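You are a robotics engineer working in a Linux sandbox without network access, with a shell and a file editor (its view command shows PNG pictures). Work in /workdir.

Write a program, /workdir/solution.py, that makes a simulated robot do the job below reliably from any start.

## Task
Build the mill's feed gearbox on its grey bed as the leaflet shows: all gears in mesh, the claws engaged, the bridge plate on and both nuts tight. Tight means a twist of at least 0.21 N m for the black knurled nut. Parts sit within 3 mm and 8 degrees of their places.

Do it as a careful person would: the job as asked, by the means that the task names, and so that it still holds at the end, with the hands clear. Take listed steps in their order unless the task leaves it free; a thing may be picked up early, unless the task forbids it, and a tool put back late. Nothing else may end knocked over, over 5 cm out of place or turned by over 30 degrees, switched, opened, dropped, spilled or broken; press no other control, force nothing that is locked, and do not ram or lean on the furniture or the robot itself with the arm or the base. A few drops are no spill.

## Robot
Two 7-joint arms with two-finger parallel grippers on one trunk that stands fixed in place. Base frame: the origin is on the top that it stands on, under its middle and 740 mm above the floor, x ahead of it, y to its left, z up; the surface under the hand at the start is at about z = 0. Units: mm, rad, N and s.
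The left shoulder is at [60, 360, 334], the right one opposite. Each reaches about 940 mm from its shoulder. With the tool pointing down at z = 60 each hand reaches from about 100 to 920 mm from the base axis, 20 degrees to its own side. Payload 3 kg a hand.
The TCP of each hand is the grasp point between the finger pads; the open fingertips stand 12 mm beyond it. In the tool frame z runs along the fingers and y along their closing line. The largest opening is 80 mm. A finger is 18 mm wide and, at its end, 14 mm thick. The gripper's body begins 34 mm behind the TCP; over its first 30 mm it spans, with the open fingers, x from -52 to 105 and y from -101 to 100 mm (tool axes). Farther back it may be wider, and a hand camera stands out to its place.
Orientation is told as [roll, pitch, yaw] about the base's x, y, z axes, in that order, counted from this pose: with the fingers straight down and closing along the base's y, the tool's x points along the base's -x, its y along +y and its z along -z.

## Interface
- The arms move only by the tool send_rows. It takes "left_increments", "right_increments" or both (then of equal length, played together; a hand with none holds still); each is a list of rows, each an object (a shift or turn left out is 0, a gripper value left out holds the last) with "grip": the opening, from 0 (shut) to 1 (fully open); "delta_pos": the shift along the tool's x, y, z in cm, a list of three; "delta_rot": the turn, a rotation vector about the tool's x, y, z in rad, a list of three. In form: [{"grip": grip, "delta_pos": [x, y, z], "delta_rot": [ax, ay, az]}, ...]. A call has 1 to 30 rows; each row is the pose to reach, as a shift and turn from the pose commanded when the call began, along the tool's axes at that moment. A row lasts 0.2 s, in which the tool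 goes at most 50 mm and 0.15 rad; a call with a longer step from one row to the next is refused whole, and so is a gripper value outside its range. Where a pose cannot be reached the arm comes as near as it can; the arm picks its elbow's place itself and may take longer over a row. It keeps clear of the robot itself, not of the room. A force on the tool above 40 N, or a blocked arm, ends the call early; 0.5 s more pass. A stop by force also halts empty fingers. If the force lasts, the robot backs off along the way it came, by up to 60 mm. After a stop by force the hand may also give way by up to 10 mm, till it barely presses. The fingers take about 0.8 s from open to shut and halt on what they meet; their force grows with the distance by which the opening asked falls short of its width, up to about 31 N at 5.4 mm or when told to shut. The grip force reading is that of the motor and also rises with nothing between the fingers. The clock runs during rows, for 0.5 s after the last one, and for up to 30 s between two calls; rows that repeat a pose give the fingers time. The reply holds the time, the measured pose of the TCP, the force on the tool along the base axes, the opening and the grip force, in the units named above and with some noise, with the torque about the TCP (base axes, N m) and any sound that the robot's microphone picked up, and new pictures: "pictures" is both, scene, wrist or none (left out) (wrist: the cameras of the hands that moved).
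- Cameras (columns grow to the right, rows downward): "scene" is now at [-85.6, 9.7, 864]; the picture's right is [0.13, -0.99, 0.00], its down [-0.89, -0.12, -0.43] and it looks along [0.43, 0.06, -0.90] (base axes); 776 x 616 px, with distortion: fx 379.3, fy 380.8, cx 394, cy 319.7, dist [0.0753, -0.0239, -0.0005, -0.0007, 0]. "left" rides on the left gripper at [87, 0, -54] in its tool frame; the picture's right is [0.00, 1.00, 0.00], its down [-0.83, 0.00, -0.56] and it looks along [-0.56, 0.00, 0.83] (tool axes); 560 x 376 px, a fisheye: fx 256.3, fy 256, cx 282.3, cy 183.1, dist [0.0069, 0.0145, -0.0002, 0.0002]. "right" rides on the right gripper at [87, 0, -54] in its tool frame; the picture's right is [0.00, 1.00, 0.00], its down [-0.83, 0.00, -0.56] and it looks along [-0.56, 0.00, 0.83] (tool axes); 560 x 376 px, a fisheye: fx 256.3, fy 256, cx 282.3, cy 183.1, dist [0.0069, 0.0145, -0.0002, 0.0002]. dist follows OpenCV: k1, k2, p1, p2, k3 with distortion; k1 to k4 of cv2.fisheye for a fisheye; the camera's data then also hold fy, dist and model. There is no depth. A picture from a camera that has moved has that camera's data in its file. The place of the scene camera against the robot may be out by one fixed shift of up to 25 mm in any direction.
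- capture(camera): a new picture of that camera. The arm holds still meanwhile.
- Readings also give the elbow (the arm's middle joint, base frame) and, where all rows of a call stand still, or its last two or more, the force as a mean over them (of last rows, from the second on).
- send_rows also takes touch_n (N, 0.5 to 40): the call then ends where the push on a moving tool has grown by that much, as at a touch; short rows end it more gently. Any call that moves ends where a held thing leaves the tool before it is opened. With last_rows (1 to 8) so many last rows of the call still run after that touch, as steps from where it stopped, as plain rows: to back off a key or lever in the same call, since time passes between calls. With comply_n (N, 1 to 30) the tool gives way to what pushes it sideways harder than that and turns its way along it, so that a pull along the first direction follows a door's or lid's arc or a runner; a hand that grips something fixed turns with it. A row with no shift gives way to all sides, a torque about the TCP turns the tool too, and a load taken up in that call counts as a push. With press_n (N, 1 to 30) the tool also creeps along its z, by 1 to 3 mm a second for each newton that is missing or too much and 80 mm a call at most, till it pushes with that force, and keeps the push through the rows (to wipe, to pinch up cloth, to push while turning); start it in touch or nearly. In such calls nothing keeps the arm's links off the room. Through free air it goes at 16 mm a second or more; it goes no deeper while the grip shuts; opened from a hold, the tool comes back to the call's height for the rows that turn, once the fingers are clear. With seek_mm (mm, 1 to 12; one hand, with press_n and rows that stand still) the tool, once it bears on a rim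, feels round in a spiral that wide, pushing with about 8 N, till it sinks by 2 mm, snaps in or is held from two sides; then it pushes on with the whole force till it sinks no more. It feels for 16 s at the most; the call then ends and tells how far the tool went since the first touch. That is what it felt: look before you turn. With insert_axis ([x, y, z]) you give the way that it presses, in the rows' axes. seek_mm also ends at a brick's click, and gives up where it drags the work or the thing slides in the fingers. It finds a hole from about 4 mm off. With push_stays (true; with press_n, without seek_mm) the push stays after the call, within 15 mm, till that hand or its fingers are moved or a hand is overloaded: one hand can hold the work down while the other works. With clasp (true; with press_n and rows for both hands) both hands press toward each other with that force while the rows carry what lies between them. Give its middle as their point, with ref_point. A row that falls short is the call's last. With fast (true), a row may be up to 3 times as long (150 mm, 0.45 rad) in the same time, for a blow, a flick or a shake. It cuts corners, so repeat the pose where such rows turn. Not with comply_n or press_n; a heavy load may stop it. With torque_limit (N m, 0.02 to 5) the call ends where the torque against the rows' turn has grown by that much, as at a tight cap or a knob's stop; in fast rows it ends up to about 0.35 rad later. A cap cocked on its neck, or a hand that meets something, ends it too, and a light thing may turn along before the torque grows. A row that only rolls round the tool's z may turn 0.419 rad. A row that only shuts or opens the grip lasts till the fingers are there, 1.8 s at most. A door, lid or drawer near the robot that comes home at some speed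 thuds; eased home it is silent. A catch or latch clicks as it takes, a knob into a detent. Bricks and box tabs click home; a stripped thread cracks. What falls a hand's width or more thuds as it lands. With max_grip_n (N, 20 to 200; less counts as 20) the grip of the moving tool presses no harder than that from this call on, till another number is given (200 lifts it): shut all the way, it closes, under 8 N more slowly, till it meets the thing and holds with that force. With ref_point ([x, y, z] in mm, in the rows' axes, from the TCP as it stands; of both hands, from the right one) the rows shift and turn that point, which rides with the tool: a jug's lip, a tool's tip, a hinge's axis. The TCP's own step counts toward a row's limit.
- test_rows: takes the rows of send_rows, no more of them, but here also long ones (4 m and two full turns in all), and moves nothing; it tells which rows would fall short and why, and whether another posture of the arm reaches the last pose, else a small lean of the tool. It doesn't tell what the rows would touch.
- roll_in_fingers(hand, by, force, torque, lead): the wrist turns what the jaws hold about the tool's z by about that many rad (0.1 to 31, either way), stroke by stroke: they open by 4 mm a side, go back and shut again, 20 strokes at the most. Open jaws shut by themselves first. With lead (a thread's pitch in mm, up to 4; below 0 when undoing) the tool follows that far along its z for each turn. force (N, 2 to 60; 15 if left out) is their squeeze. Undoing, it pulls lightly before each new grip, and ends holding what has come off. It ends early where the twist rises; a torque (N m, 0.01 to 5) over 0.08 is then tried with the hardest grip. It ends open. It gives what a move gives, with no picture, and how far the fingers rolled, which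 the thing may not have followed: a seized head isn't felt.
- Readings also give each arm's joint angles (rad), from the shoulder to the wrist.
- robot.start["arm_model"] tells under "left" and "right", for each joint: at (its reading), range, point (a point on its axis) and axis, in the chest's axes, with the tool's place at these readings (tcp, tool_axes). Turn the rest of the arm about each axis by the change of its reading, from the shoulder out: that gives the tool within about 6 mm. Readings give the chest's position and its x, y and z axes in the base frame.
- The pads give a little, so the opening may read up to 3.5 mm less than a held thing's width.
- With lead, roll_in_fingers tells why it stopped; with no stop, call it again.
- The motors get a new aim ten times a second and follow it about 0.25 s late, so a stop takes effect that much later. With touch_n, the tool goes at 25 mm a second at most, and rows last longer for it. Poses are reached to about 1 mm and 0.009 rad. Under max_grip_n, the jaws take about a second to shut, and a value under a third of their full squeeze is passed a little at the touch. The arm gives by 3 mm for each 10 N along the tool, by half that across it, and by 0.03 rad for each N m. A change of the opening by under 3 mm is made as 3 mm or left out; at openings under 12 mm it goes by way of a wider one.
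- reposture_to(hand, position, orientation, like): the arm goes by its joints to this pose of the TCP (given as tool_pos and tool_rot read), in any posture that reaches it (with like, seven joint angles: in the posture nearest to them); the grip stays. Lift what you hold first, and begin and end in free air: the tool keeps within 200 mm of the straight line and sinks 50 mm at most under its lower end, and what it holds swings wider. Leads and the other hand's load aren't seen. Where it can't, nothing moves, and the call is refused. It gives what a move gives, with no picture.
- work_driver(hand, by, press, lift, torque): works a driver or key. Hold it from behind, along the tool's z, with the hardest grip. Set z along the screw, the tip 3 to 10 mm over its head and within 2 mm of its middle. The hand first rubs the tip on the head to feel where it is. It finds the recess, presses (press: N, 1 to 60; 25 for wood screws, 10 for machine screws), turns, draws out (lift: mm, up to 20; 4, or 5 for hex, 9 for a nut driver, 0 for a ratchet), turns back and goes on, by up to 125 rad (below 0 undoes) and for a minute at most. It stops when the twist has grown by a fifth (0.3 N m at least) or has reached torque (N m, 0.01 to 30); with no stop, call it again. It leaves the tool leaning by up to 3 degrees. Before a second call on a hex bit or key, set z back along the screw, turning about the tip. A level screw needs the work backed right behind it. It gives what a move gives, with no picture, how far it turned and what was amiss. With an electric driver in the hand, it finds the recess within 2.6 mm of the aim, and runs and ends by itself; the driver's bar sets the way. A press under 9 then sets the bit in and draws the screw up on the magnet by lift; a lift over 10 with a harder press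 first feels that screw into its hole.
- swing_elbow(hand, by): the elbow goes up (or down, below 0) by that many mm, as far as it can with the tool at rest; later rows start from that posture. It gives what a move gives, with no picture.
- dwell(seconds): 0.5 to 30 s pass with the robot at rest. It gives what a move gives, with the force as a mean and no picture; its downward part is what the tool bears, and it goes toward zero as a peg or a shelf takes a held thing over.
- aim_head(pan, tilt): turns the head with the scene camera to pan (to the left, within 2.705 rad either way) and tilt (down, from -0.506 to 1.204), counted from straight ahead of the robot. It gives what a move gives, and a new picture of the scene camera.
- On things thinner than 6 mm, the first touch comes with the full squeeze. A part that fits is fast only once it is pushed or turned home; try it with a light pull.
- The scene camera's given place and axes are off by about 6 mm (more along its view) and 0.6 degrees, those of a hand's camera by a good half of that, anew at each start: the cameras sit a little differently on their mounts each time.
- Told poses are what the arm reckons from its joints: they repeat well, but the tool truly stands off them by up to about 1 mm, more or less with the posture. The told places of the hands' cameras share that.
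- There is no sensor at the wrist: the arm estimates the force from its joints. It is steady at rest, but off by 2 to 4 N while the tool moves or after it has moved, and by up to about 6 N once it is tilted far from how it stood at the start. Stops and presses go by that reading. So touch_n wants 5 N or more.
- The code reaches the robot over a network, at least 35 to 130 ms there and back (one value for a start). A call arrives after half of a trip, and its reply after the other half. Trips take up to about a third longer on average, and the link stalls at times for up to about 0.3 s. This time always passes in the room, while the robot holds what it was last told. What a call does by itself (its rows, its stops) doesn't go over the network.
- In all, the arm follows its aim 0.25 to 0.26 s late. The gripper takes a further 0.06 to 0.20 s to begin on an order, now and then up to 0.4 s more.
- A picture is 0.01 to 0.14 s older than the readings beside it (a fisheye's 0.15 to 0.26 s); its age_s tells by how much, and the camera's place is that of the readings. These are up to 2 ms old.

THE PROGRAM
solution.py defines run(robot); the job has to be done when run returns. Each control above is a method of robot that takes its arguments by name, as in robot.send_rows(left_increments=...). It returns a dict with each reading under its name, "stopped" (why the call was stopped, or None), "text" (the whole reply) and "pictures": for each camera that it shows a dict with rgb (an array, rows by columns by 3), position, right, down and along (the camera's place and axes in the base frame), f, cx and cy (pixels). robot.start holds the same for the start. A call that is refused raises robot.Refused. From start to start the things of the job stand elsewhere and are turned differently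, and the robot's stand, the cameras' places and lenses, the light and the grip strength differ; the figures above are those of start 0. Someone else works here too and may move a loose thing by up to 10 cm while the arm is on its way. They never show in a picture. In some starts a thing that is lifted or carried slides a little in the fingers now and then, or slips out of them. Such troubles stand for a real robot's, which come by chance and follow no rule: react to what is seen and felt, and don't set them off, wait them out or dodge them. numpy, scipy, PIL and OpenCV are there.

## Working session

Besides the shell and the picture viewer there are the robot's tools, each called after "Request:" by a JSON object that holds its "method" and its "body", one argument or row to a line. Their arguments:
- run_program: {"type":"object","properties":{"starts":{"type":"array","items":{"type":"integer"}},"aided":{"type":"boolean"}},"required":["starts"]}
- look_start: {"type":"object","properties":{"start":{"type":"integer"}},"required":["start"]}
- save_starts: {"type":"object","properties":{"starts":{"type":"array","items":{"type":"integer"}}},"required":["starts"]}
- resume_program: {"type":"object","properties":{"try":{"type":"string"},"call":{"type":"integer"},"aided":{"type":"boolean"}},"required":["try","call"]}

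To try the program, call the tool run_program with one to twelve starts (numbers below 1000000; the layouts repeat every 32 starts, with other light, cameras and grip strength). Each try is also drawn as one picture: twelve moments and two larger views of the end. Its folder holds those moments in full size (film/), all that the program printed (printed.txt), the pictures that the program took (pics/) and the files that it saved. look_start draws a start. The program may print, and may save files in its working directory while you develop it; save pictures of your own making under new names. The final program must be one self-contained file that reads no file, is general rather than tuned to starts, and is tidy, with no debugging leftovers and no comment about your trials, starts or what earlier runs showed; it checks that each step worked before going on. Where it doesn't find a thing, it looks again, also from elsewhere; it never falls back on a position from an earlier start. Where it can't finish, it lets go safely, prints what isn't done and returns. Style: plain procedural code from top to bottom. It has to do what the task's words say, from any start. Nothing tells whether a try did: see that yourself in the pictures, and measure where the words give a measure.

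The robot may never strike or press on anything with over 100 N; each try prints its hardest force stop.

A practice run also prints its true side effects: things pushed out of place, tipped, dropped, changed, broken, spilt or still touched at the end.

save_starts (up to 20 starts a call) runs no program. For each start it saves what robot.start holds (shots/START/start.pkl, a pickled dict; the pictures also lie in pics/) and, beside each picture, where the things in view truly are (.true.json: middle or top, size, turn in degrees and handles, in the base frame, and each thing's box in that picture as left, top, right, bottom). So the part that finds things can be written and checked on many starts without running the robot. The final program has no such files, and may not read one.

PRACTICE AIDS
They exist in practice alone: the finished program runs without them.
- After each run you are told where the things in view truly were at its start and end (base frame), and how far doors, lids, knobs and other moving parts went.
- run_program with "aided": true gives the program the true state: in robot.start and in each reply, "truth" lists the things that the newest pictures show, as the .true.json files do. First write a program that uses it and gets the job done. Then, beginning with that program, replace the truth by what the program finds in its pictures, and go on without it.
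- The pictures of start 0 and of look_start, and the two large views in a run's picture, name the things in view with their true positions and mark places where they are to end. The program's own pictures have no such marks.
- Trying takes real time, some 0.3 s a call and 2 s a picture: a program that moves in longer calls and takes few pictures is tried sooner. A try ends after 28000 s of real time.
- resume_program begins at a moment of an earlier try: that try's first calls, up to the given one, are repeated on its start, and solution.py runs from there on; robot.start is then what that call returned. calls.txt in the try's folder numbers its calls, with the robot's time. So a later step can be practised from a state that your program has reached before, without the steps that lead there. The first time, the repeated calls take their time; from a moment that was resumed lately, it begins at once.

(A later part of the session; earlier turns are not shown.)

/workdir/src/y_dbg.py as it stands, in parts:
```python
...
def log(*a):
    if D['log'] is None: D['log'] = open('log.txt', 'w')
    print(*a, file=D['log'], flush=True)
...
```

Request:
{"method": "run_program", "body": {
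  "starts": [124,140,111,132,128,129,130,131,133,134,135,137],
  "aided": true
}}

```text
start 124: the program ran to its end; ended at 474 s after 409 calls; force stops 0; side effects: none; picture: runs/045_start124/film.png
truly, at the start (base frame, mm): steel axle middle [140.0, 161.0, 44.0], turned -70.0 degrees; flanged bush middle [187.0, -128.0, 24.0], turned 115.0 degrees; steel axle middle [153.0, 123.0, 44.0], turned -70.0 degrees; flanged bush middle [326.0, 168.0, 24.0], turned 57.0 degrees; steel axle middle [167.0, 86.0, 44.0], turned -70.0 degrees; flanged bush middle [70.0, 250.0, 24.0], turned 163.0 degrees; black gear middle [237.0, -260.0, 21.0], turned 113.0 degrees; steel gear middle [91.0, -227.0, 12.0], turned 151.0 degrees; brass gear middle [316.0, -320.0, 12.0], turned -79.0 degrees; short spacer middle [474.0, -373.0, 12.0], turned -118.0 degrees; cream gear middle [419.0, -216.0, 9.0], turned 41.0 degrees; blue pillar middle [444.0, 136.0, 24.0], turned -126.0 degrees; blue pillar middle [460.0, 34.0, 24.0], turned 40.0 degrees; bridge plate middle [335.0, -81.0, 5.0], turned -91.0 degrees; black knurled nut middle [408.0, 49.0, 9.0], turned 176.0 degrees; black knurled nut middle [394.0, -349.0, 9.0], turned 28.0 degrees
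truly, at the end (base frame, mm): steel axle middle [267.0, -95.0, 43.0], turned -115.0 degrees; flanged bush middle [267.0, -43.0, 44.0], turned 15.0 degrees; steel axle middle [267.0, -43.0, 43.0], turned -100.0 degrees; flanged bush middle [267.0, 10.0, 44.0], turned 57.0 degrees; steel axle middle [267.0, 10.0, 43.0], turned -100.0 degrees; flanged bush middle [70.0, 250.0, 24.0], turned 163.0 degrees; black gear middle [237.0, -260.0, 21.0], turned 113.0 degrees; steel gear middle [91.0, -227.0, 12.0], turned 151.0 degrees; brass gear middle [316.0, -320.0, 12.0], turned -79.0 degrees; short spacer middle [474.0, -373.0, 12.0], turned -118.0 degrees; cream gear middle [419.0, -216.0, 9.0], turned 41.0 degrees; blue pillar middle [444.0, 136.0, 24.0], turned -126.0 degrees; blue pillar middle [460.0, 34.0, 24.0], turned 40.0 degrees; bridge plate middle [358.0, 255.0, 5.0], turned -1.0 degrees; black knurled nut middle [408.0, 49.0, 9.0], turned 176.0 degrees; black knurled nut middle [394.0, -349.0, 9.0], turned 28.0 degrees
Stopped: the bush could not be set in. Not done: bush, black gear, steel gear, spacer, brass gear, cream gear, pillar, pillar, plate, nut, nut.

start 140: the program ran to its end; ended at 703 s after 484 calls; force stops 0; side effects: none; picture: runs/045_start140/film.png
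truly, at the start (base frame, mm): steel axle middle [263.0, 579.0, 44.0], turned -104.0 degrees; flanged bush middle [93.0, 543.0, 24.0], turned -107.0 degrees; steel axle middle [253.0, 540.0, 44.0], turned -104.0 degrees; flanged bush middle [458.0, 340.0, 24.0], turned 85.0 degrees; steel axle middle [243.0, 501.0, 44.0], turned -104.0 degrees; flanged bush middle [348.0, 641.0, 24.0], turned 150.0 degrees; black gear middle [397.0, -75.0, 21.0], turned -34.0 degrees; steel gear middle [276.0, 10.0, 12.0], turned 14.0 degrees; short spacer middle [184.0, 290.0, 12.0], turned 140.0 degrees; cream gear middle [388.0, 18.0, 9.0], turned 17.0 degrees; blue pillar middle [214.0, 377.0, 24.0], turned 112.0 degrees; blue pillar middle [341.0, 460.0, 24.0], turned 9.0 degrees; bridge plate middle [392.0, 287.0, 5.0], turned 91.0 degrees; black knurled nut middle [432.0, 485.0, 9.0], turned -70.0 degrees; black knurled nut middle [177.0, 60.0, 9.0], turned 3.0 degrees; gearbox leaflet middle [607.0, 188.0, 133.0], turned -91.0 degrees
truly, at the end (base frame, mm): steel axle middle [267.0, 310.0, 43.0], turned 169.0 degrees; flanged bush middle [267.0, 205.0, 44.0], turned 164.0 degrees; steel axle middle [267.0, 257.0, 43.0], turned 146.0 degrees; flanged bush middle [267.0, 311.0, 44.0], turned -155.0 degrees; steel axle middle [267.0, 205.0, 43.0], turned -148.0 degrees; flanged bush middle [267.0, 257.0, 44.0], turned 118.0 degrees; black gear middle [266.0, 311.0, 45.0], turned 38.0 degrees; steel gear middle [267.0, 258.0, 36.0], turned 28.0 degrees; brass gear middle [44.0, 106.0, 12.0], turned 71.0 degrees; short spacer middle [182.0, 287.0, 12.0], turned 130.0 degrees; cream gear middle [388.0, 18.0, 9.0], turned 17.0 degrees; blue pillar middle [214.0, 377.0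, 24.0], turned 112.0 degrees; blue pillar middle [341.0, 460.0, 24.0], turned 9.0 degrees; bridge plate middle [392.0, 287.0, 5.0], turned 91.0 degrees; black knurled nut middle [432.0, 485.0, 9.0], turned -70.0 degrees; black knurled nut middle [177.0, 60.0, 9.0], turned 3.0 degrees
Stopped: no way to take the spacer. Not done: spacer, brass gear, cream gear, pillar, pillar, plate, nut, nut.

start 111: the program ran to its end; ended at 1365 s after 880 calls; force stops 0; side effects: none; picture: runs/045_start111/film.png
truly, at the start (base frame, mm): steel axle middle [239.0, 295.0, 44.0], turned -95.0 degrees; flanged bush middle [302.0, 293.0, 24.0], turned -47.0 degrees; steel axle middle [235.0, 255.0, 44.0], turned -95.0 degrees; flanged bush middle [135.0, 255.0, 24.0], turned 64.0 degrees; steel axle middle [232.0, 215.0, 44.0], turned -95.0 degrees; flanged bush middle [387.0, 371.0, 24.0], turned 110.0 degrees; black gear middle [475.0, 5.0, 21.0], turned -35.0 degrees; steel gear middle [173.0, 91.0, 12.0], turned 105.0 degrees; brass gear middle [267.0, -366.0, 12.0], turned 134.0 degrees; short spacer middle [422.0, -79.0, 12.0], turned 14.0 degrees; cream gear middle [159.0, -172.0, 9.0], turned -44.0 degrees; blue pillar middle [462.0, 169.0, 24.0], turned 149.0 degrees; blue pillar middle [406.0, 35.0, 24.0], turned 57.0 degrees; bridge plate middle [470.0, 251.0, 5.0], turned 0.0 degrees; black knurled nut middle [402.0, 146.0, 9.0], turned 157.0 degrees; black knurled nut middle [392.0, -173.0, 9.0], turned -139.0 degrees
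truly, at the end (base frame, mm): flanged bush middle [267.0, 60.0, 44.0], turned 66.0 degrees; black gear middle [267.0, 60.0, 45.0], turned -104.0 degrees; steel gear middle [266.0, 8.0, 36.0], turned -136.0 degrees; brass gear middle [267.0, 7.0, 54.0], turned 98.0 degrees; cream gear middle [267.0, -45.0, 56.0], turned -13.0 degrees; blue pillar middle [267.0, 107.0, 44.0], turned 74.0 degrees; blue pillar middle [267.0, -108.0, 44.0], turned 88.0 degrees; bridge plate middle [267.0, 0.0, 72.0], turned -90.0 degrees; black knurled nut middle [267.0, -108.0, 86.0], turned 156.0 degrees; black knurled nut middle [267.0, 108.0, 86.0], turned -107.0 degrees; gearbox leaflet middle [631.0, 0.0, 133.0], turned -90.0 degrees; graduated dial middle [252.0, -450.0, 10.0], turned -90.0 degrees
The gearbox is built.

start 132: the program ran to its end; ended at 1385 s after 867 calls; force stops 0; side effects: none; picture: runs/045_start132/film.png
truly, at the start (base frame, mm): steel axle middle [183.0, 246.0, 44.0], turned -79.0 degrees; flanged bush middle [420.0, 184.0, 24.0], turned 118.0 degrees; steel axle middle [191.0, 207.0, 44.0], turned -79.0 degrees; flanged bush middle [258.0, 154.0, 24.0], turned -72.0 degrees; steel axle middle [198.0, 168.0, 44.0], turned -79.0 degrees; flanged bush middle [431.0, -178.0, 24.0], turned 34.0 degrees; black gear middle [231.0, -307.0, 21.0], turned 16.0 degrees; steel gear middle [324.0, -283.0, 12.0], turned 37.0 degrees; brass gear middle [456.0, -259.0, 12.0], turned -166.0 degrees; short spacer middle [412.0, -434.0, 12.0], turned 166.0 degrees; cream gear middle [78.0, -182.0, 9.0], turned 93.0 degrees; blue pillar middle [433.0, 124.0, 24.0], turned -81.0 degrees; blue pillar middle [492.0, 161.0, 24.0], turned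 50.0 degrees; bridge plate middle [340.0, -57.0, 5.0], turned -92.0 degrees; black knurled nut middle [346.0, 176.0, 9.0], turned 113.0 degrees; black knurled nut middle [138.0, -52.0, 9.0], turned -129.0 degrees
truly, at the end (base frame, mm): flanged bush middle [267.0, -95.0, 44.0], turned -144.0 degrees; black gear middle [268.0, 10.0, 45.0], turned -71.0 degrees; steel gear middle [267.0, -42.0, 36.0], turned 15.0 degrees; brass gear middle [267.0, -42.0, 54.0], turned -110.0 degrees; short spacer middle [267.0, -95.0, 36.0], turned 170.0 degrees; cream gear middle [266.0, -95.0, 56.0], turned 141.0 degrees; blue pillar middle [267.0, 57.0, 44.0], turned -66.0 degrees; blue pillar middle [267.0, -158.0, 44.0], turned 4.0 degrees; bridge plate middle [267.0, -50.0, 72.0], turned -90.0 degrees; black knurled nut middle [267.0, 57.0, 86.0], turned 161.0 degrees; black knurled nut middle [267.0, -158.0, 86.0], turned -37.0 degrees; gearbox leaflet middle [640.0, -80.0, 133.0], turned -92.0 degrees; graduated dial middle [252.0, -500.0, 10.0], turned -90.0 degrees
The gearbox is built.

start 128: the program ran to its end; ended at 1352 s after 833 calls; force stops 0; side effects: none; picture: runs/045_start128/film.png
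truly, at the start (base frame, mm): steel axle middle [319.0, 351.0, 44.0], turned -88.0 degrees; flanged bush middle [502.0, 222.0, 24.0], turned -8.0 degrees; steel axle middle [321.0, 311.0, 44.0], turned -88.0 degrees; flanged bush middle [173.0, 123.0, 24.0], turned -66.0 degrees; steel axle middle [322.0, 271.0, 44.0], turned -88.0 degrees; flanged bush middle [94.0, 195.0, 24.0], turned 75.0 degrees; black gear middle [432.0, -227.0, 21.0], turned -122.0 degrees; steel gear middle [469.0, 13.0, 12.0], turned -164.0 degrees; brass gear middle [215.0, -275.0, 12.0], turned 147.0 degrees; short spacer middle [241.0, -96.0, 12.0], turned 103.0 degrees; cream gear middle [357.0, -55.0, 9.0], turned 50.0 degrees; blue pillar middle [417.0, 114.0, 24.0], turned -20.0 degrees; blue pillar middle [375.0, 176.0, 24.0], turned -37.0 degrees; bridge plate middle [503.0, -209.0, 5.0], turned 91.0 degrees; black knurled nut middle [372.0, -221.0, 9.0], turned 86.0 degrees; black knurled nut middle [339.0, -324.0, 9.0], turned -27.0 degrees
truly, at the end (base frame, mm): black gear middle [267.0, 111.0, 45.0], turned -64.0 degrees; steel gear middle [267.0, 58.0, 36.0], turned 91.0 degrees; brass gear middle [267.0, 58.0, 54.0], turned 103.0 degrees; cream gear middle [268.0, 5.0, 56.0], turned -26.0 degrees; blue pillar middle [267.0, 158.0, 44.0], turned -50.0 degrees; blue pillar middle [267.0, -58.0, 44.0], turned 8.0 degrees; bridge plate middle [267.0, 50.0, 72.0], turned -90.0 degrees; black knurled nut middle [267.0, 157.0, 86.0], turned 176.0 degrees; black knurled nut middle [267.0, -57.0, 86.0], turned 3.0 degrees; gearbox leaflet middle [631.0, 50.0, 133.0], turned -90.0 degrees; graduated dial middle [252.0, -400.0, 10.0], turned -90.0 degrees
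The gearbox is built.

start 129: the program ran to its end; ended at 2835 s after 1958 calls; force stops 0; side effects: none; picture: runs/045_start129/film.png
truly, at the start (base frame, mm): steel axle middle [168.0, 245.0, 44.0], turned -91.0 degrees; flanged bush middle [425.0, 330.0, 24.0], turned -86.0 degrees; steel axle middle [168.0, 205.0, 44.0], turned -91.0 degrees; flanged bush middle [184.0, -18.0, 24.0], turned 21.0 degrees; steel axle middle [167.0, 165.0, 44.0], turned -91.0 degrees; flanged bush middle [359.0, 268.0, 24.0], turned -124.0 degrees; black gear middle [455.0, 34.0, 21.0], turned -45.0 degrees; steel gear middle [404.0, -373.0, 12.0], turned 1.0 degrees; brass gear middle [110.0, -229.0, 12.0], turned -170.0 degrees; short spacer middle [220.0, -228.0, 12.0], turned -126.0 degrees; cream gear middle [473.0, -262.0, 9.0], turned -100.0 degrees; blue pillar middle [434.0, -51.0, 24.0], turned 43.0 degrees; blue pillar middle [253.0, 154.0, 24.0], turned 173.0 degrees; bridge plate middle [354.0, -166.0, 5.0], turned -85.0 degrees; black knurled nut middle [179.0, 65.0, 9.0], turned 70.0 degrees; black knurled nut middle [453.0, 154.0, 9.0], turned -61.0 degrees
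truly, at the end (base frame, mm): flanged bush middle [267.0, -95.0, 44.0], turned -149.0 degrees; black gear middle [267.0, 10.0, 45.0], turned -139.0 degrees; steel gear middle [267.0, -42.0, 36.0], turned 76.0 degrees; brass gear middle [267.0, -42.0, 54.0], turned -161.0 degrees; short spacer middle [267.0, -96.0, 36.0], turned -61.0 degrees; cream gear middle [268.0, -95.0, 56.0], turned -57.0 degrees; blue pillar middle [267.0, 58.0, 44.0], turned 30.0 degrees; blue pillar middle [267.0, -158.0, 44.0], turned 129.0 degrees; bridge plate middle [267.0, -50.0, 72.0], turned -90.0 degrees; black knurled nut middle [267.0, -157.0, 86.0], turned 8.0 degrees; black knurled nut middle [267.0, 58.0, 86.0], turned -88.0 degrees; gearbox leaflet middle [631.0, -50.0, 133.0], turned -90.0 degrees; graduated dial middle [252.0, -500.0, 10.0], turned -90.0 degrees
The gearbox is built.

start 130: the program ran to its end; ended at 1392 s after 874 calls; force stops 0; side effects: none; picture: runs/045_start130/film.png
truly, at the start (base frame, mm): steel axle middle [354.0, 318.0, 44.0], turned -92.0 degrees; flanged bush middle [440.0, 203.0, 24.0], turned 65.0 degrees; steel axle middle [353.0, 278.0, 44.0], turned -92.0 degrees; flanged bush middle [499.0, 366.0, 24.0], turned -110.0 degrees; steel axle middle [351.0, 238.0, 44.0], turned -92.0 degrees; brass gear middle [317.0, -244.0, 12.0], turned 35.0 degrees; short spacer middle [382.0, -329.0, 12.0], turned -17.0 degrees; blue pillar middle [519.0, 263.0, 24.0], turned 81.0 degrees; blue pillar middle [231.0, 358.0, 24.0], turned 17.0 degrees; bridge plate middle [419.0, -54.0, 5.0], turned -73.0 degrees; black knurled nut middle [330.0, 8.0, 9.0], turned 102.0 degrees; black knurled nut middle [406.0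, -250.0, 9.0], turned 153.0 degrees; gearbox leaflet middle [620.0, -55.0, 133.0], turned -92.0 degrees; axle stand middle [353.0, 278.0, 10.0], turned -92.0 degrees
truly, at the end (base frame, mm): steel axle middle [267.0, -45.0, 43.0], turned -91.0 degrees; flanged bush middle [267.0, 60.0, 44.0], turned 22.0 degrees; steel axle middle [267.0, 7.0, 43.0], turned -101.0 degrees; flanged bush middle [267.0, 7.0, 44.0], turned -147.0 degrees; steel axle middle [267.0, 60.0, 43.0], turned -103.0 degrees; flanged bush middle [267.0, -45.0, 44.0], turned 112.0 degrees; black gear middle [267.0, 61.0, 45.0], turned 70.0 degrees; steel gear middle [267.0, 7.0, 36.0], turned 123.0 degrees; brass gear middle [267.0, 7.0, 54.0], turned 109.0 degrees; short spacer middle [267.0, -45.0, 36.0], turned -47.0 degrees; cream gear middle [266.0, -45.0, 56.0], turned -7.0 degrees; blue pillar middle [267.0, 107.0, 44.0], turned 65.0 degrees; bridge plate middle [267.0, 0.0, 72.0], turned -90.0 degrees; black knurled nut middle [267.0, -108.0, 86.0], turned 144.0 degrees; black knurled nut middle [267.0, 107.0, 86.0], turned -78.0 degrees; bridge clamp middle [237.0, 765.0, 10.0], turned -85.0 degrees
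The gearbox is built.

start 131: the program ran to its end; ended at 1246 s after 925 calls; force stops 0; side effects: none; picture: runs/045_start131/film.png
truly, at the start (base frame, mm): steel axle middle [277.0, 227.0, 44.0], turned -53.0 degrees; flanged bush middle [445.0, 179.0, 24.0], turned -19.0 degrees; steel axle middle [301.0, 195.0, 44.0], turned -53.0 degrees; flanged bush middle [526.0, 245.0, 24.0], turned 19.0 degrees; steel axle middle [325.0, 163.0, 44.0], turned -53.0 degrees; flanged bush middle [340.0, 352.0, 24.0], turned 47.0 degrees; black gear middle [349.0, -218.0, 21.0], turned 168.0 degrees; steel gear middle [166.0, 33.0, 12.0], turned 47.0 degrees; brass gear middle [393.0, -290.0, 12.0], turned 123.0 degrees; short spacer middle [338.0, -20.0, 12.0], turned -56.0 degrees; cream gear middle [121.0, -145.0, 9.0], turned -121.0 degrees; blue pillar middle [133.0, 203.0, 24.0], turned 66.0 degrees; blue pillar middle [445.0, -192.0, 24.0], turned 85.0 degrees; bridge plate middle [397.0, -26.0, 5.0], turned -85.0 degrees; black knurled nut middle [338.0, -139.0, 9.0], turned 84.0 degrees; black knurled nut middle [344.0, -432.0, 9.0], turned 108.0 degrees
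truly, at the end (base frame, mm): steel axle middle [267.0, -95.0, 43.0], turned -82.0 degrees; steel axle middle [267.0, -42.0, 43.0], turned -101.0 degrees; steel axle middle [267.0, 10.0, 43.0], turned -100.0 degrees; flanged bush middle [267.0, -95.0, 44.0], turned 1.0 degrees; black gear middle [267.0, 11.0, 45.0], turned 151.0 degrees; steel gear middle [267.0, -42.0, 36.0], turned 98.0 degrees; brass gear middle [267.0, -42.0, 54.0], turned 113.0 degrees; short spacer middle [267.0, -95.0, 36.0], turned 33.0 degrees; cream gear middle [267.0, -95.0, 56.0], turned -106.0 degrees; bridge plate middle [267.0, -50.0, 72.0], turned -90.0 degrees; black knurled nut middle [267.0, 58.0, 86.0], turned -77.0 degrees; black knurled nut middle [344.0, -432.0, 9.0], turned 108.0 degrees; axle stand middle [300.0, 194.0, 10.0], turned -53.0 degrees; gearbox leaflet middle [625.0, -104.0, 133.0], turned -95.0 degrees; bridge clamp middle [237.0, 630.0, 10.0], turned -94.0 degrees
Stopped: the nut does not get tight. Not done: nut, nut.

start 133: the program ran to its end; ended at 1483 s after 1000 calls; force stops 0; side effects: none; picture: runs/045_start133/film.png
truly, at the start (base frame, mm): steel axle middle [291.0, 241.0, 44.0], turned -113.0 degrees; flanged bush middle [504.0, 44.0, 24.0], turned -7.0 degrees; steel axle middle [275.0, 204.0, 44.0], turned -113.0 degrees; flanged bush middle [406.0, 245.0, 24.0], turned 73.0 degrees; steel axle middle [260.0, 167.0, 44.0], turned -113.0 degrees; flanged bush middle [368.0, 381.0, 24.0], turned 87.0 degrees; black gear middle [417.0, -129.0, 21.0], turned -88.0 degrees; steel gear middle [168.0, -223.0, 12.0], turned -153.0 degrees; brass gear middle [196.0, -340.0, 12.0], turned -21.0 degrees; short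 spacer middle [517.0, -331.0, 12.0], turned -153.0 degrees; cream gear middle [316.0, -363.0, 9.0], turned -74.0 degrees; blue pillar middle [89.0, -22.0, 24.0], turned -93.0 degrees; blue pillar middle [143.0, 197.0, 24.0], turned -84.0 degrees; bridge plate middle [341.0, -51.0, 5.0], turned -89.0 degrees; black knurled nut middle [301.0, -248.0, 9.0], turned -93.0 degrees; black knurled nut middle [184.0, 9.0, 9.0], turned -93.0 degrees
truly, at the end (base frame, mm): flanged bush middle [267.0, -95.0, 44.0], turned -97.0 degrees; flanged bush middle [267.0, 10.0, 44.0], turned 35.0 degrees; black gear middle [267.0, 10.0, 45.0], turned -84.0 degrees; steel gear middle [267.0, -43.0, 36.0], turned -30.0 degrees; brass gear middle [268.0, -42.0, 54.0], turned 96.0 degrees; short spacer middle [267.0, -95.0, 36.0], turned -94.0 degrees; cream gear middle [267.0, -95.0, 56.0], turned -67.0 degrees; blue pillar middle [267.0, 57.0, 44.0], turned 60.0 degrees; blue pillar middle [267.0, -157.0, 44.0], turned 41.0 degrees; bridge plate middle [267.0, -50.0, 72.0], turned -90.0 degrees; black knurled nut middle [267.0, 57.0, 86.0], turned -33.0 degrees; black knurled nut middle [267.0, -158.0, 86.0], turned -176.0 degrees; gearbox leaflet middle [636.0, -84.0, 133.0], turned -91.0 degrees; graduated dial middle [252.0, -500.0, 10.0], turned -90.0 degrees
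The gearbox is built.

start 134: the program ran to its end; ended at 1316 s after 854 calls; force stops 0; side effects: none; picture: runs/045_start134/film.png
truly, at the start (base frame, mm): steel axle middle [214.0, 327.0, 44.0], turned -84.0 degrees; flanged bush middle [381.0, 418.0, 24.0], turned -73.0 degrees; steel axle middle [218.0, 287.0, 44.0], turned -84.0 degrees; flanged bush middle [475.0, 252.0, 24.0], turned -152.0 degrees; steel axle middle [222.0, 247.0, 44.0], turned -84.0 degrees; flanged bush middle [381.0, 292.0, 24.0], turned -146.0 degrees; black gear middle [186.0, -171.0, 21.0], turned -60.0 degrees; steel gear middle [327.0, -137.0, 12.0], turned 35.0 degrees; brass gear middle [253.0, -257.0, 12.0], turned 13.0 degrees; short spacer middle [180.0, -77.0, 12.0], turned 179.0 degrees; cream gear middle [447.0, -79.0, 9.0], turned 63.0 degrees; blue pillar middle [321.0, 311.0, 24.0], turned 147.0 degrees; blue pillar middle [111.0, 61.0, 24.0], turned -10.0 degrees; bridge plate middle [383.0, 108.0, 5.0], turned -88.0 degrees; black knurled nut middle [457.0, 105.0, 9.0], turned -160.0 degrees; black knurled nut middle [175.0, 25.0, 9.0], turned 112.0 degrees
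truly, at the end (base frame, mm): flanged bush middle [267.0, 110.0, 44.0], turned 136.0 degrees; steel axle middle [267.0, 110.0, 43.0], turned -125.0 degrees; flanged bush middle [267.0, 5.0, 44.0], turned 139.0 degrees; black gear middle [267.0, 110.0, 45.0], turned -44.0 degrees; steel gear middle [267.0, 57.0, 36.0], turned 40.0 degrees; brass gear middle [267.0, 57.0, 54.0], turned 33.0 degrees; short spacer middle [267.0, 5.0, 36.0], turned -78.0 degrees; cream gear middle [267.0, 6.0, 56.0], turned 139.0 degrees; blue pillar middle [267.0, -57.0, 44.0], turned 117.0 degrees; blue pillar middle [267.0, 158.0, 44.0], turned -130.0 degrees; bridge plate middle [267.0, 50.0, 72.0], turned -90.0 degrees; black knurled nut middle [267.0, 157.0, 86.0], turned -10.0 degrees; black knurled nut middle [267.0, -58.0, 86.0], turned 98.0 degrees; gearbox leaflet middle [631.0, 47.0, 133.0], turned -89.0 degrees; graduated dial middle [252.0, -400.0, 10.0], turned -90.0 degrees; axle stand middle [218.0, 286.0, 10.0], turned -84.0 degrees
The gearbox is built.

start 135: the program ran to its end; ended at 766 s after 577 calls; force stops 0; side effects: none; picture: runs/045_start135/film.png
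truly, at the start (base frame, mm): steel axle middle [55.0, 219.0, 44.0], turned -66.0 degrees; flanged bush middle [120.0, 68.0, 24.0], turned 8.0 degrees; steel axle middle [71.0, 182.0, 44.0], turned -66.0 degrees; flanged bush middle [281.0, 54.0, 24.0], turned -12.0 degrees; steel axle middle [88.0, 146.0, 44.0], turned -66.0 degrees; flanged bush middle [439.0, 152.0, 24.0], turned -69.0 degrees; black gear middle [445.0, -274.0, 21.0], turned 80.0 degrees; steel gear middle [236.0, -311.0, 12.0], turned -35.0 degrees; brass gear middle [119.0, -109.0, 12.0], turned -153.0 degrees; short spacer middle [432.0, -89.0, 12.0], turned 80.0 degrees; cream gear middle [396.0, -186.0, 9.0], turned -74.0 degrees; blue pillar middle [376.0, 243.0, 24.0], turned 96.0 degrees; blue pillar middle [253.0, 300.0, 24.0], turned 77.0 degrees; bridge plate middle [336.0, 31.0, 5.0], turned -92.0 degrees; black knurled nut middle [245.0, 250.0, 9.0], turned 119.0 degrees; black knurled nut middle [159.0, -210.0, 9.0], turned 159.0 degrees
truly, at the end (base frame, mm): steel axle middle [217.0, -45.0, 43.0], turned 10.0 degrees; flanged bush middle [217.0, 8.0, 44.0], turned 112.0 degrees; steel axle middle [217.0, 8.0, 43.0], turned -79.0 degrees; flanged bush middle [217.0, -45.0, 44.0], turned 62.0 degrees; steel axle middle [217.0, 60.0, 43.0], turned -65.0 degrees; flanged bush middle [217.0, 60.0, 44.0], turned -67.0 degrees; black gear middle [217.0, 60.0, 45.0], turned 158.0 degrees; steel gear middle [217.0, 8.0, 36.0], turned 41.0 degrees; brass gear middle [68.0, -6.0, 12.0], turned -157.0 degrees; short spacer middle [217.0, -46.0, 36.0], turned 169.0 degrees; cream gear middle [396.0, -186.0, 9.0], turned -74.0 degrees; blue pillar middle [376.0, 243.0, 24.0], turned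 96.0 degrees; blue pillar middle [253.0, 300.0, 24.0], turned 77.0 degrees; bridge plate middle [336.0, 31.0, 5.0], turned -92.0 degrees; black knurled nut middle [245.0, 250.0, 9.0], turned 119.0 degrees; black knurled nut middle [159.0, -210.0, 9.0], turned 159.0 degrees
Stopped: no way to take the brass gear. Not done: brass gear, cream gear, pillar, pillar, plate, nut, nut.

start 137: the program ran to its end; ended at 1290 s after 863 calls; force stops 0; side effects: none; picture: runs/045_start137/film.png
truly, at the start (base frame, mm): steel axle middle [228.0, 281.0, 44.0], turned -105.0 degrees; flanged bush middle [110.0, 211.0, 24.0], turned 157.0 degrees; steel axle middle [218.0, 242.0, 44.0], turned -105.0 degrees; flanged bush middle [384.0, 293.0, 24.0], turned 147.0 degrees; steel axle middle [207.0, 204.0, 44.0], turned -105.0 degrees; flanged bush middle [364.0, 379.0, 24.0], turned 77.0 degrees; black gear middle [191.0, 103.0, 21.0], turned -172.0 degrees; steel gear middle [331.0, -199.0, 12.0], turned 98.0 degrees; brass gear middle [128.0, -217.0, 12.0], turned -163.0 degrees; short spacer middle [179.0, -45.0, 12.0], turned -112.0 degrees; cream gear middle [462.0, -220.0, 9.0], turned 5.0 degrees; blue pillar middle [541.0, 319.0, 24.0], turned 75.0 degrees; blue pillar middle [359.0, -77.0, 24.0], turned -32.0 degrees; bridge plate middle [460.0, 0.0, 5.0], turned -107.0 degrees; black knurled nut middle [364.0, 123.0, 9.0], turned -169.0 degrees; black knurled nut middle [360.0, 208.0, 9.0], turned -118.0 degrees
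truly, at the end (base frame, mm): steel axle middle [267.0, 5.0, 43.0], turned -59.0 degrees; steel axle middle [267.0, 57.0, 43.0], turned -169.0 degrees; steel axle middle [267.0, 110.0, 43.0], turned -123.0 degrees; steel gear middle [266.0, 57.0, 36.0], turned 148.0 degrees; brass gear middle [266.0, 58.0, 54.0], turned 138.0 degrees; cream gear middle [267.0, 6.0, 56.0], turned 35.0 degrees; blue pillar middle [267.0, -58.0, 44.0], turned 45.0 degrees; bridge plate middle [267.0, 50.0, 72.0], turned -90.0 degrees; black knurled nut middle [267.0, 158.0, 86.0], turned 169.0 degrees; black knurled nut middle [267.0, -57.0, 86.0], turned 175.0 degrees; axle stand middle [217.0, 241.0, 10.0], turned -105.0 degrees; gearbox leaflet middle [643.0, 26.0, 133.0], turned -91.0 degrees; graduated dial middle [252.0, -400.0, 10.0], turned -90.0 degrees
The gearbox is built.
```

```bash
cd /workdir; grep -v "try lean\|way not clear" runs/045_start124/log.txt | tail -n +20 | cut -c1-190 | head -90
```

```text
SAVE survey t 135.4
later bush [ 72.   249.48   0.  ] None
later plate [336.   -80.52   0.  ] None
DRAG plate [336.   -80.52   0.  ] left ('drag', np.float64(0.0), 0.0, 0.0) cost 3.9 t 135.4
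   plate holes [  60.     7.5  -45.   107.5 -107.5] [0.18 0.41 0.  ]
   on top [0.06 0.21 0.2 ] [0.3, 1.1, 0.7] shift [30.  0.  0.]
   dragged [29.76  0.21  0.2 ] [-2.1, 1.0, 2.8] [([357.0, -81.0, 5.0], 0)]
   test_rows left [ 204.95 -197.28  260.  ] row 1 (row 1: the arm would meet the other arm; short by 42.0 mm and 0.07 rad; no clear posture reaches the la
   PLATE 0.8202916383743286 [356.6 -80.9   0. ] 1.55 [([357.0, -81.0, 5.0], 0)]
later plate [356.6 -80.9   0. ] None
('plate', -7.5, 68.0) right (0.0, 0.0, 0.0, 44.0, 0) [356.6 -80.9   0. ] lean 0.00 cost 5.7 True t 203.9
   plate holes [ 60.    7.5 -45.  107.5] [0.17 0.2  0.  ]
   grip right width 29.8 [ 0.2 -0.1  0. ]
   STOP reposture_to stopped (right hand): the held thing left the tool; the commanded pose is now the measured one [array([362. , 251.5, 197.5]), array([144.6, 853.2, 380. ])]
DROPPED plate [361.85 251.41 184.  ] 234.5 stopped (right hand): the held thing left the tool; the commanded pose is now the measured one
   test_rows right [125.12 236.67 260.  ] row 1 (row 1: the arm would meet the other arm; short by 162.0 mm and 0.262 rad; no clear posture reaches the 
   PLATE 0.7490242123603821 [357.85 255.41   0.  ] 0.0 [([358.0, 255.0, 5.0], 0)]
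('axle', 52.5, 5.0) right (0.0, 0.0, 0.0, 24.0, 0) [168.93  83.63   6.  ] lean 0.00 cost 1.0 True t 246.9
   fit axle [167.23  85.43   6.  ] moved [-1.7  1.8  0. ] 0.00 score 0.75 truth 0.6
   grip right width 9.2 [-0.43  0.07  0.2 ]
   down [0.01 0.2  5.1 ]  [-0.7, 0.8, 0.6]
SAVE step1 t 277.7
('axle', 0.0, 5.0) right (0.0, 0.0, 0.0, 24.0, 0) [156.   121.48   6.  ] lean 0.00 cost 1.0 True t 277.7
   fit axle [152.9  122.78   6.  ] moved [-3.1  1.3  0. ] 0.00 score 0.68 truth 0.2
   grip right width 9.2 [ 0.   -0.08  0.2 ]
   down [-0.07  0.23  5.2 ] stopped in row 15  [0.5, 1.0, 0.0]
SAVE step2 t 304.6
('axle', -52.5, 5.0) right (0.0, 0.0, 0.0, 24.0, 0) [143.07 159.33   6.  ] lean 0.00 cost 1.3 True t 304.6
   fit axle [139.17 160.33   6.  ] moved [-3.9  1.   0. ] 0.00 score 0.64 truth 0.7
   grip right width 9.2 [-0.27  0.37  0.2 ]
   down [-0.06  0.29  5.1 ] stopped in row 15  [-1.1, -0.9, 1.0]
SAVE step3 t 332.6
('bush', 52.5, 20.0) left (0.0, 0.0, 0.0, 30.0, 0) [326.   167.48   0.  ] lean 0.00 cost 3.1 True t 332.6
   fit bush [326.3  168.28   0.  ] moved [0.3 0.8 0. ] 0.00 score 0.98 truth 0.4
   grip left width 15.1 [-0.3   0.42  0.4 ]
   down [ 0.33  0.32 19.8 ]  [-0.2, 0.1, 3.3]
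SAVE step4 t 371.7
('bush', 0.0, 20.0) left (0.0, 0.0, 0.0, 30.0, 0) [ 186.   -126.52    0.  ] lean 0.00 cost 3.5 True t 371.7
   fit bush [ 186.1  -127.32    0.  ] moved [ 0.1 -0.8  0. ] 0.00 score 0.97 truth 1.1
   grip left width 15.3 [-0.1   0.22  0.2 ]
   STOP send_rows stopped in row 3 (left hand): the held thing left the tool; the commanded pose is now the measured one [array([ 145. , -852.3,  380. ]), array([ 186. , -127. ,  131.6])]
DROPPED bush [ 186.18 -127.13   89.4 ] 389.2 stopped in row 3 (left hand): the held thing left the tool; the commanded pose is now the measured one
   CANDIDATE bush [ 186.18 -127.13    0.  ] 1.37 [166.48 -57.73  23.5 ] lean 0.00 yaw 0.00 truly [([166.0, -58.0, 24.0], 0)]
('bush', 0.0, 20.0) left (0.0, 0.0, 0.0, 30.0, 0) [166.48 -57.73   0.  ] lean 0.00 cost 3.1 True t 408.8
   fit bush [165.68 -57.13   0.  ] moved [-0.8  0.6  0. ] 0.00 score 0.97 truth 0.9
   grip left width 15.3 [-0.08  0.23  0.3 ]
   down [-0.01  0.18 20.2 ]  [0.4, 2.1, 3.7]
SAVE step5 t 448.1
('bush', -52.5, 20.0) left (0.95, 0.0, 0.0, 30.0, -33) [ 72.   249.48   0.  ] lean 0.00 cost 15.0 True t 448.1
   no posture left [ 73.17 245.11  44.3 ] -1.31
   no posture left [ 74.26 245.56  44.3 ] -1.05
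('bush', -52.5, 20.0) left (1.1, 0.0, 0.0, 30.0, -36) [ 72.   249.48   0.  ] lean 0.00 cost 32.8 True t 448.1
   no posture left [ 73.71 243.09  43.46] -1.31
   no posture left [ 75.31 243.75  43.46] -1.05
('bush', -52.5, 20.0) left (0.95, 0.0, 0.0, 30.0, -33) [ 72.   249.48   0.  ] lean 0.00 cost 15.0 True t 448.1
   no posture left [ 73.17 245.11  44.3 ] -1.31
   no posture left [ 74.26 245.56  44.3 ] -1.05
('bush', -52.5, 20.0) left (1.1, 0.0, 0.0, 30.0, -36) [ 72.   249.48   0.  ] lean 0.00 cost 32.8 True t 448.1
   no posture left [ 73.71 243.09  43.46] -1.31
   no posture left [ 75.31 243.75  43.46] -1.05
('bush', -52.5, 20.0) left (0.95, 0.0, 0.0, 30.0, -33) [ 72.   249.48   0.  ] lean 0.00 cost 15.0 True t 448.1
   no posture left [ 73.17 245.11  44.3 ] -1.31
   no posture left [ 74.26 245.56  44.3 ] -1.05
('bush', -52.5, 20.0) left (1.1, 0.0, 0.0, 30.0, -36) [ 72.   249.48   0.  ] lean 0.00 cost 32.8 True t 448.1
   no posture left [ 73.71 243.09  43.46] -1.31
   no posture left [ 75.31 243.75  43.46] -1.05
('bush', -52.5, 20.0) left (0.95, 0.0, 0.0, 30.0, -33) [ 72.   249.48   0.  ] lean 0.00 cost 15.0 True t 448.1
   no posture left [ 73.17 245.11  44.3 ] -1.31
   no posture left [ 74.26 245.56  44.3 ] -1.05
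('bush', -52.5, 20.0) left (1.1, 0.0, 0.0, 30.0, -36) [ 72.   249.48   0.  ] lean 0.00 cost 32.8 True t 448.1
   no posture left [ 73.71 243.09  43.46] -1.31
   no posture left [ 75.31 243.75  43.46] -1.05
('bush', -52.5, 20.0) left (0.95, 0.0, 0.0, 30.0, -33) [ 72.   249.48   0.  ] lean 0.00 cost 15.0 True t 448.1
   no posture left [ 73.17 245.11  44.3 ] -1.31
   no posture left [ 74.26 245.56  44.3 ] -1.05
('bush', -52.5, 20.0) left (1.1, 0.0, 0.0, 30.0, -36) [ 72.   249.48   0.  ] lean 0.00 cost 32.8 True t 448.1
   no posture left [ 73.71 243.09  43.46] -1.31
   no posture left [ 75.31 243.75  43.46] -1.05
('bush', -52.5, 20.0) left (0.95, 0.0, 0.0, 30.0, -33) [ 72.   249.48   0.  ] lean 0.00 cost 15.0 True t 448.1
   no posture left [ 73.17 245.11  44.3 ] -1.31
   no posture left [ 74.26 245.56  44.3 ] -1.05
('bush', -52.5, 20.0) left (1.1, 0.0, 0.0, 30.0, -36) [ 72.   249.48   0.  ] lean 0.00 cost 32.8 True t 448.1
   no posture left [ 73.71 243.09  43.46] -1.31
   no posture left [ 75.31 243.75  43.46] -1.05
('bush', -52.5, 20.0) left (0.95, 0.0, 0.0, 30.0, -33) [ 72.   249.48   0.  ] lean 0.00 cost 15.0 True t 448.1
   no posture left [ 73.17 245.11  44.3 ] -1.31
   no posture left [ 74.26 245.56  44.3 ] -1.05
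('bush', -52.5, 20.0) left (1.1, 0.0, 0.0, 30.0, -36) [ 72.   249.48   0.  ] lean 0.00 cost 32.8 True t 448.1
   no posture left [ 73.71 243.09  43.46] -1.31
   no posture left [ 75.31 243.75  43.46] -1.05
```

```bash
cd /workdir && grep -h FELT runs/045_*/log.txt | sort | uniq -c | sort -k3 | head -60; grep -v "try lean\|way not clear\|stroke" runs/045_start131/log.txt | tail -n 32 | cut -c1-220
```

```text
      1    FELT axle tilt 0.0 0.2 likely 4.6
      1    FELT brass gear tilt 0.0 -0.1 likely -0.5
      1    FELT brass gear tilt 0.0 -0.2 likely -0.2
      1    FELT brass gear tilt 0.0 -0.2 likely 0.0
      1    FELT brass gear tilt 0.0 -0.2 likely 0.3
      1    FELT brass gear tilt 0.0 -0.3 likely -0.8
      1    FELT brass gear tilt 0.0 -0.3 likely 0.1
      1    FELT brass gear tilt 0.0 -0.6 likely -0.2
      1    FELT brass gear tilt 0.0 -1.0 likely 0.2
      1    FELT brass gear tilt 0.0 0.1 likely -0.1
      3    FELT cream gear tilt 0.0 -0.1 likely 0.1
      2    FELT cream gear tilt 0.0 -0.2 likely -0.3
      1    FELT cream gear tilt 0.0 -0.3 likely -1.4
      1    FELT cream gear tilt 0.0 -0.5 likely 0.0
      1    FELT cream gear tilt 0.0 0.0 likely -0.4
      1    FELT cream gear tilt 0.0 0.0 likely 5.6
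      1    FELT spacer tilt 0.0 0.5 likely 2.0
      1    FELT steel gear tilt 0.0 -0.2 likely 1.0
      1    FELT steel gear tilt 0.0 -0.2 likely 6.1
      1    FELT steel gear tilt 0.0 0.0 likely 0.0
      1    FELT steel gear tilt 0.0 0.0 likely 0.8
      1    FELT steel gear tilt 0.0 0.2 likely -0.0
      1    FELT steel gear tilt 0.0 0.2 likely -0.4
      1    FELT steel gear tilt 0.0 0.2 likely 0.2
      1    FELT steel gear tilt 0.0 0.3 likely -0.1
      2    FELT steel gear tilt 0.0 0.4 likely 0.2
      1    FELT steel gear tilt 0.0 0.6 likely 0.8
      1    FELT steel gear tilt 0.0 5.9 likely 6.3
   down [-0.19  0.05 47.1 ]  [-0.2, 2.1, 3.4]
   felt [ 0.11 -0.49 46.9 ] stopped in row 20  [0.5, 2.5, 0.2]
   FELT cream gear tilt 0.0 -0.1 likely 0.1
SAVE step11 t 643.9
('pillar', 100.0, 20.0) right (0.0, 0.0, 0.0, 34.0, 0) [ 444.   -192.45    0.  ] lean 0.00 cost 2.2 True t 643.9
   fit pillar [ 443.2  -192.25    0.  ] moved [-0.8  0.2  0. ] 0.00 score 0.78 truth 1.8
   grip right width 20.2 [ 0.3   0.25 -0.1 ]
   down [-0.15  0.03 19.9 ]  [1.2, -2.0, 2.3]
SAVE step12 t 683.4
('pillar', -115.0, 20.0) right (-0.35, 0.0, 0.0, 34.0, 15) [132.   201.55   0.  ] lean 0.00 cost 6.5 True t 683.4
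   fit pillar [132.3  201.25   0.  ] moved [ 0.3 -0.3  0. ] 0.00 score 0.83 truth 1.9
   grip right width 19.9 [0.4  0.45 0.14]
   down [ 0.93  0.99 20.4 ] stopped in row 11  [-0.4, -0.4, 0.7]
SAVE step13 t 720.0
('plate', -7.5, 68.0) right (0.0, 0.0, 0.0, 44.0, 0) [396.   -26.45   0.  ] lean 0.00 cost 4.3 True t 720.0
   plate holes [ 60.    7.5 -45.  107.5] [0.21 1.12 0.  ]
   grip right width 29.8 [-0.09  0.31  0.2 ]
   down [ 0.36  0.59 67.2 ]  [-0.7, -1.3, -1.1]
SAVE step14 t 751.5
('nut', 100.0, 78.0) right (0.35, 0.0, 0.0, 43.0, -7) [ 338.   -138.45    0.  ] lean 0.00 cost 10.4 True t 751.5
   fit nut [ 337.3  -139.45    0.  ] moved [-0.7 -1.   0. ] 0.00 score 0.79 truth 0.8
   grip right width 29.0 [ 0.2  -0.15  0.24]
   down [ 0.73  0.26 85.  ] stopped in row 14  [1.3, -2.6, -0.7]
   pull True [0.  0.1 0. ] [1.3, 0.2, -0.8]
   tighten 0 [29.3, 29.3, 29.3, 29.3, 29.3, 29.3, 29.3, 29.3, 29.3, 29.3, 29.3, 29.3, 29.3, 29.3, 29.3, 29.3, 29.3, 29.3, 29.3, 29.3, 29.3, 29.3, 29.3, 29.3, 29.3, 29.3, 29.0, 28.8, 28.8, 28.8, 29.0, 29.3, 29.3]
   tighten 0 [28.8, 29.0, 29.3, 29.3, 29.0, 28.8, 28.8, 29.0, 29.3, 29.3, 29.0, 28.8, 28.8, 29.0, 29.3, 29.3, 29.0, 28.8, 28.8, 29.3, 29.3, 29.3, 29.0, 28.8, 28.8, 29.3, 29.3, 29.3, 29.0, 28.8, 28.8, 29.3, 29.3]
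   tighten 0 [28.8, 28.8, 29.3, 29.3, 29.3, 29.0, 28.8, 29.0, 29.3, 29.3, 29.3, 28.8, 28.8, 29.0, 29.3, 29.3, 29.3, 28.8, 28.8, 29.0, 29.3, 29.3, 29.3, 28.8, 28.8, 29.0, 29.3, 29.3, 29.3, 28.8, 28.8, 29.0, 29.3]
   tighten 0 [28.8, 28.8, 29.0, 29.3, 29.3, 29.0, 28.8, 28.8, 29.3, 29.3, 29.3, 29.0, 28.8, 28.8, 29.3, 29.3, 29.3, 29.0, 28.8, 28.8, 29.3, 29.3, 29.3, 29.0, 28.8, 29.0, 29.3, 29.3, 29.3, 28.8, 28.8, 29.0, 29.3]
   tighten 0 [28.8, 28.8, 29.0, 29.3, 29.3, 29.3, 28.8, 28.8, 29.0, 29.3, 29.3, 29.3, 28.8, 28.8, 29.3, 29.3, 29.3, 29.0, 28.8, 28.8, 29.3, 29.3, 29.3, 29.0, 28.8, 28.8, 29.3, 29.3, 29.3, 29.0, 28.8, 28.8, 29.3]
   tighten 0 [29.0, 28.8, 29.0, 29.3, 29.3, 29.3, 29.0, 28.8, 29.0, 29.3, 29.3, 29.3, 28.8, 28.8, 29.0, 29.3, 29.3, 29.3, 28.8, 28.8, 29.0, 29.3, 29.3, 29.3, 28.8, 28.8, 29.0, 29.3, 29.3, 29.3, 28.8, 28.8, 29.3]
   tighten 0 [29.0, 28.8, 28.8, 29.3, 29.3, 29.3, 29.0, 28.8, 28.8, 29.3, 29.3, 29.3, 29.0, 28.8, 29.0, 29.3, 29.3, 29.3, 29.0, 28.8, 29.0, 29.3, 29.3, 29.3, 28.8, 28.8, 29.0, 29.3, 29.3, 29.3, 28.8, 28.8, 29.3]
   tighten 0 [29.3, 28.8, 28.8, 29.3, 29.3, 29.3, 29.0, 28.8, 28.8, 29.3, 29.3, 29.3, 29.0, 28.8, 28.8, 29.3, 29.3, 29.3, 29.0, 28.8, 29.0, 29.3, 29.3, 29.3, 29.0, 28.8, 29.0, 29.3, 29.3, 29.3, 28.8, 28.8, 29.0]
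```

```bash
cd /workdir && cat > tmp/tg.py <<'EOF'
import glob,re,numpy as np
for f in sorted(glob.glob('runs/04[0-9]*/log.txt')):
    cur=None; out=[]
    for l in open(f):
        m=re.match(r"\('nut', (\S+), (\S+)\) (\w+) \((?:np.float64\()?([-\d.]+)",l)
        if m: cur=[m[4]]; out.append(cur)
        m=re.match(r'   tighten (\d+) \[(.*)\]',l)
        if m:
            w=np.array(m[2].split(','),float); cur.append('%s:%d/%.1f-%.1f'%(m[1],len(w),w.min(),w.max()))
    for c in out:
        if len(c)>1: print(f[5:-8],*c[:5])
EOF
python3 tmp/tg.py | awk '{print $1,$2,$3,$4,$5}' | column -c 200 | head -50
```

```text
bash: column: command not found
```

```bash
cd /workdir && grep -v "try lean\|way not clear\|stroke" runs/045_start140/log.txt | grep -A22 "later\|SAVE step8" | cut -c1-190 | grep -v "^('axle\|fit axle\|grip \|down \|SAVE step[1-7] \|^('bush\|fit bush" | head -70
```

```text
later spacer [184.   289.71   0.  ] None
('spacer', -52.5, 24.0) left (0.7, 0.0, 0.0, 38.0, -18) [184.   289.71   0.  ] lean 0.00 cost 30.2 True t 154.6
   no posture left [184.42 288.97  28.98] -1.05
   no posture left [184.22 288.89  28.98] -1.31
   no posture left [184.6  289.11  28.98] -0.79
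later spacer [184.   289.71   0.  ] None
('spacer', -52.5, 24.0) left (0.95, 0.0, 0.0, 38.0, -20) [184.   289.71   0.  ] lean 0.00 cost 49.5 True t 169.8
   no posture left [184.   285.18  28.3 ] -1.57
later spacer [184.   289.71   0.  ] None
('spacer', -52.5, 24.0) left (0.85, 0.0, 0.0, 38.0, -20) [184.   289.71   0.  ] lean 0.00 cost 69.2 True t 169.8
   no posture left [184.   286.63  28.68] -1.57
later spacer [184.   289.71   0.  ] None
DRAG spacer [184.   289.71   0.  ] left ('drag', 0.0, 0.7, 0.0) cost 21.5 t 169.8
   no posture left [184.42 288.97  37.98] -1.05
   no posture left [184.22 288.89  37.98] -1.31
   no posture left [184.6  289.11  37.98] -0.79
later spacer [184.   289.71   0.  ] None
DRAG spacer [184.   289.71   0.  ] left ('drag', 0.0, 0.7, np.float64(8.3)) cost 13.7 t 169.8
   fit spacer [184.6  289.61   0.  ] moved [ 0.6 -0.1  0. ] 0.00 score 0.93 truth 0.7
   on top [-0.17 -0.59  0.22] [0.4, -0.2, 3.1] shift [ -0. -30.   0.]
   dragged [ -0.47 -30.09  -1.08] [1.8, 0.8, 2.0] [([185.0, 292.0, 12.0], 0)]
   CANDIDATE spacer [184.13 259.52   0.  ] 1.07 [183.93 292.92  11.5 ] lean 0.00 yaw 0.00 truly [([185.0, 292.0, 12.0], 0)]
later spacer [183.93 292.92   0.  ] None
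('spacer', -52.5, 24.0) left (0.7, 0.0, 0.0, 38.0, -18) [183.93 292.92   0.  ] lean 0.00 cost 34.3 True t 242.4
   no posture left [184.35 292.19  28.98] -1.05
   no posture left [184.15 292.1   28.98] -1.31
later spacer [183.93 292.92   0.  ] None
('spacer', -52.5, 24.0) left (0.95, 0.0, 0.0, 38.0, -20) [183.93 292.92   0.  ] lean 0.00 cost 53.4 True t 254.9
   no posture left [183.93 288.4   28.3 ] -1.57
later spacer [183.93 292.92   0.  ] None
DRAG spacer [183.93 292.92   0.  ] left ('drag', 0.0, 0.7, 0.0) cost 25.8 t 254.9
   no posture left [184.35 292.19  37.98] -1.05
   no posture left [184.15 292.1   37.98] -1.31
later spacer [183.93 292.92   0.  ] None
DRAG spacer [183.93 292.92   0.  ] left ('drag', 0.0, 0.7, np.float64(8.3)) cost 15.4 t 254.9
   fit spacer [184.93 292.12   0.  ] moved [ 1.  -0.8  0. ] 0.00 score 0.93 truth 0.1
   on top [ 0.4  -0.7   0.32] [0.3, -0.4, 2.3] shift [-30.   -51.96   0.  ]
   dragged [-29.8  -52.    -1.08] [0.9, 2.4, 1.4] [([182.0, 287.0, 12.0], 0)]
   CANDIDATE spacer [155.13 240.12   0.  ] 1.00 [180.63 287.82  11.5 ] lean 0.00 yaw 0.00 truly [([182.0, 287.0, 12.0], 0)]
later spacer [180.63 287.82   0.  ] None
('spacer', -52.5, 24.0) left (0.7, 0.0, 0.0, 38.0, -18) [180.63 287.82   0.  ] lean 0.00 cost 30.4 True t 328.9
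   no posture left [181.05 287.09  28.98] -1.05
   no posture left [181.23 287.22  28.98] -0.79
   test_rows left [180.85 287.    28.98] row 2 (row 2: the arm would meet the robot's body; short by 132.0 mm and 0.0 rad; another posture of the arm r
later pillar [214.   375.71   0.  ] None
('pillar', -115.0, 20.0) right (-0.35, 0.0, 0.0, 34.0, 18) [214.   375.71   0.  ] lean 0.00 cost 43.1 True t 344.5
   no posture right [214.   375.71  53.36] -3.04
   no posture right [214.   375.71  53.36] -2.98
later pillar [214.   375.71   0.  ] None
   test_rows right [266.14 310.65  64.4 ] row 1, 2 (row 1: the arm would meet the other arm; short by 56.0 mm and 0.07 rad; another posture of the arm r
   no posture right [266.06 310.38  64.4 ] 0.52
   no posture right [266.1  310.33  64.4 ] 0.79
--
SAVE step8 t 697.6
```

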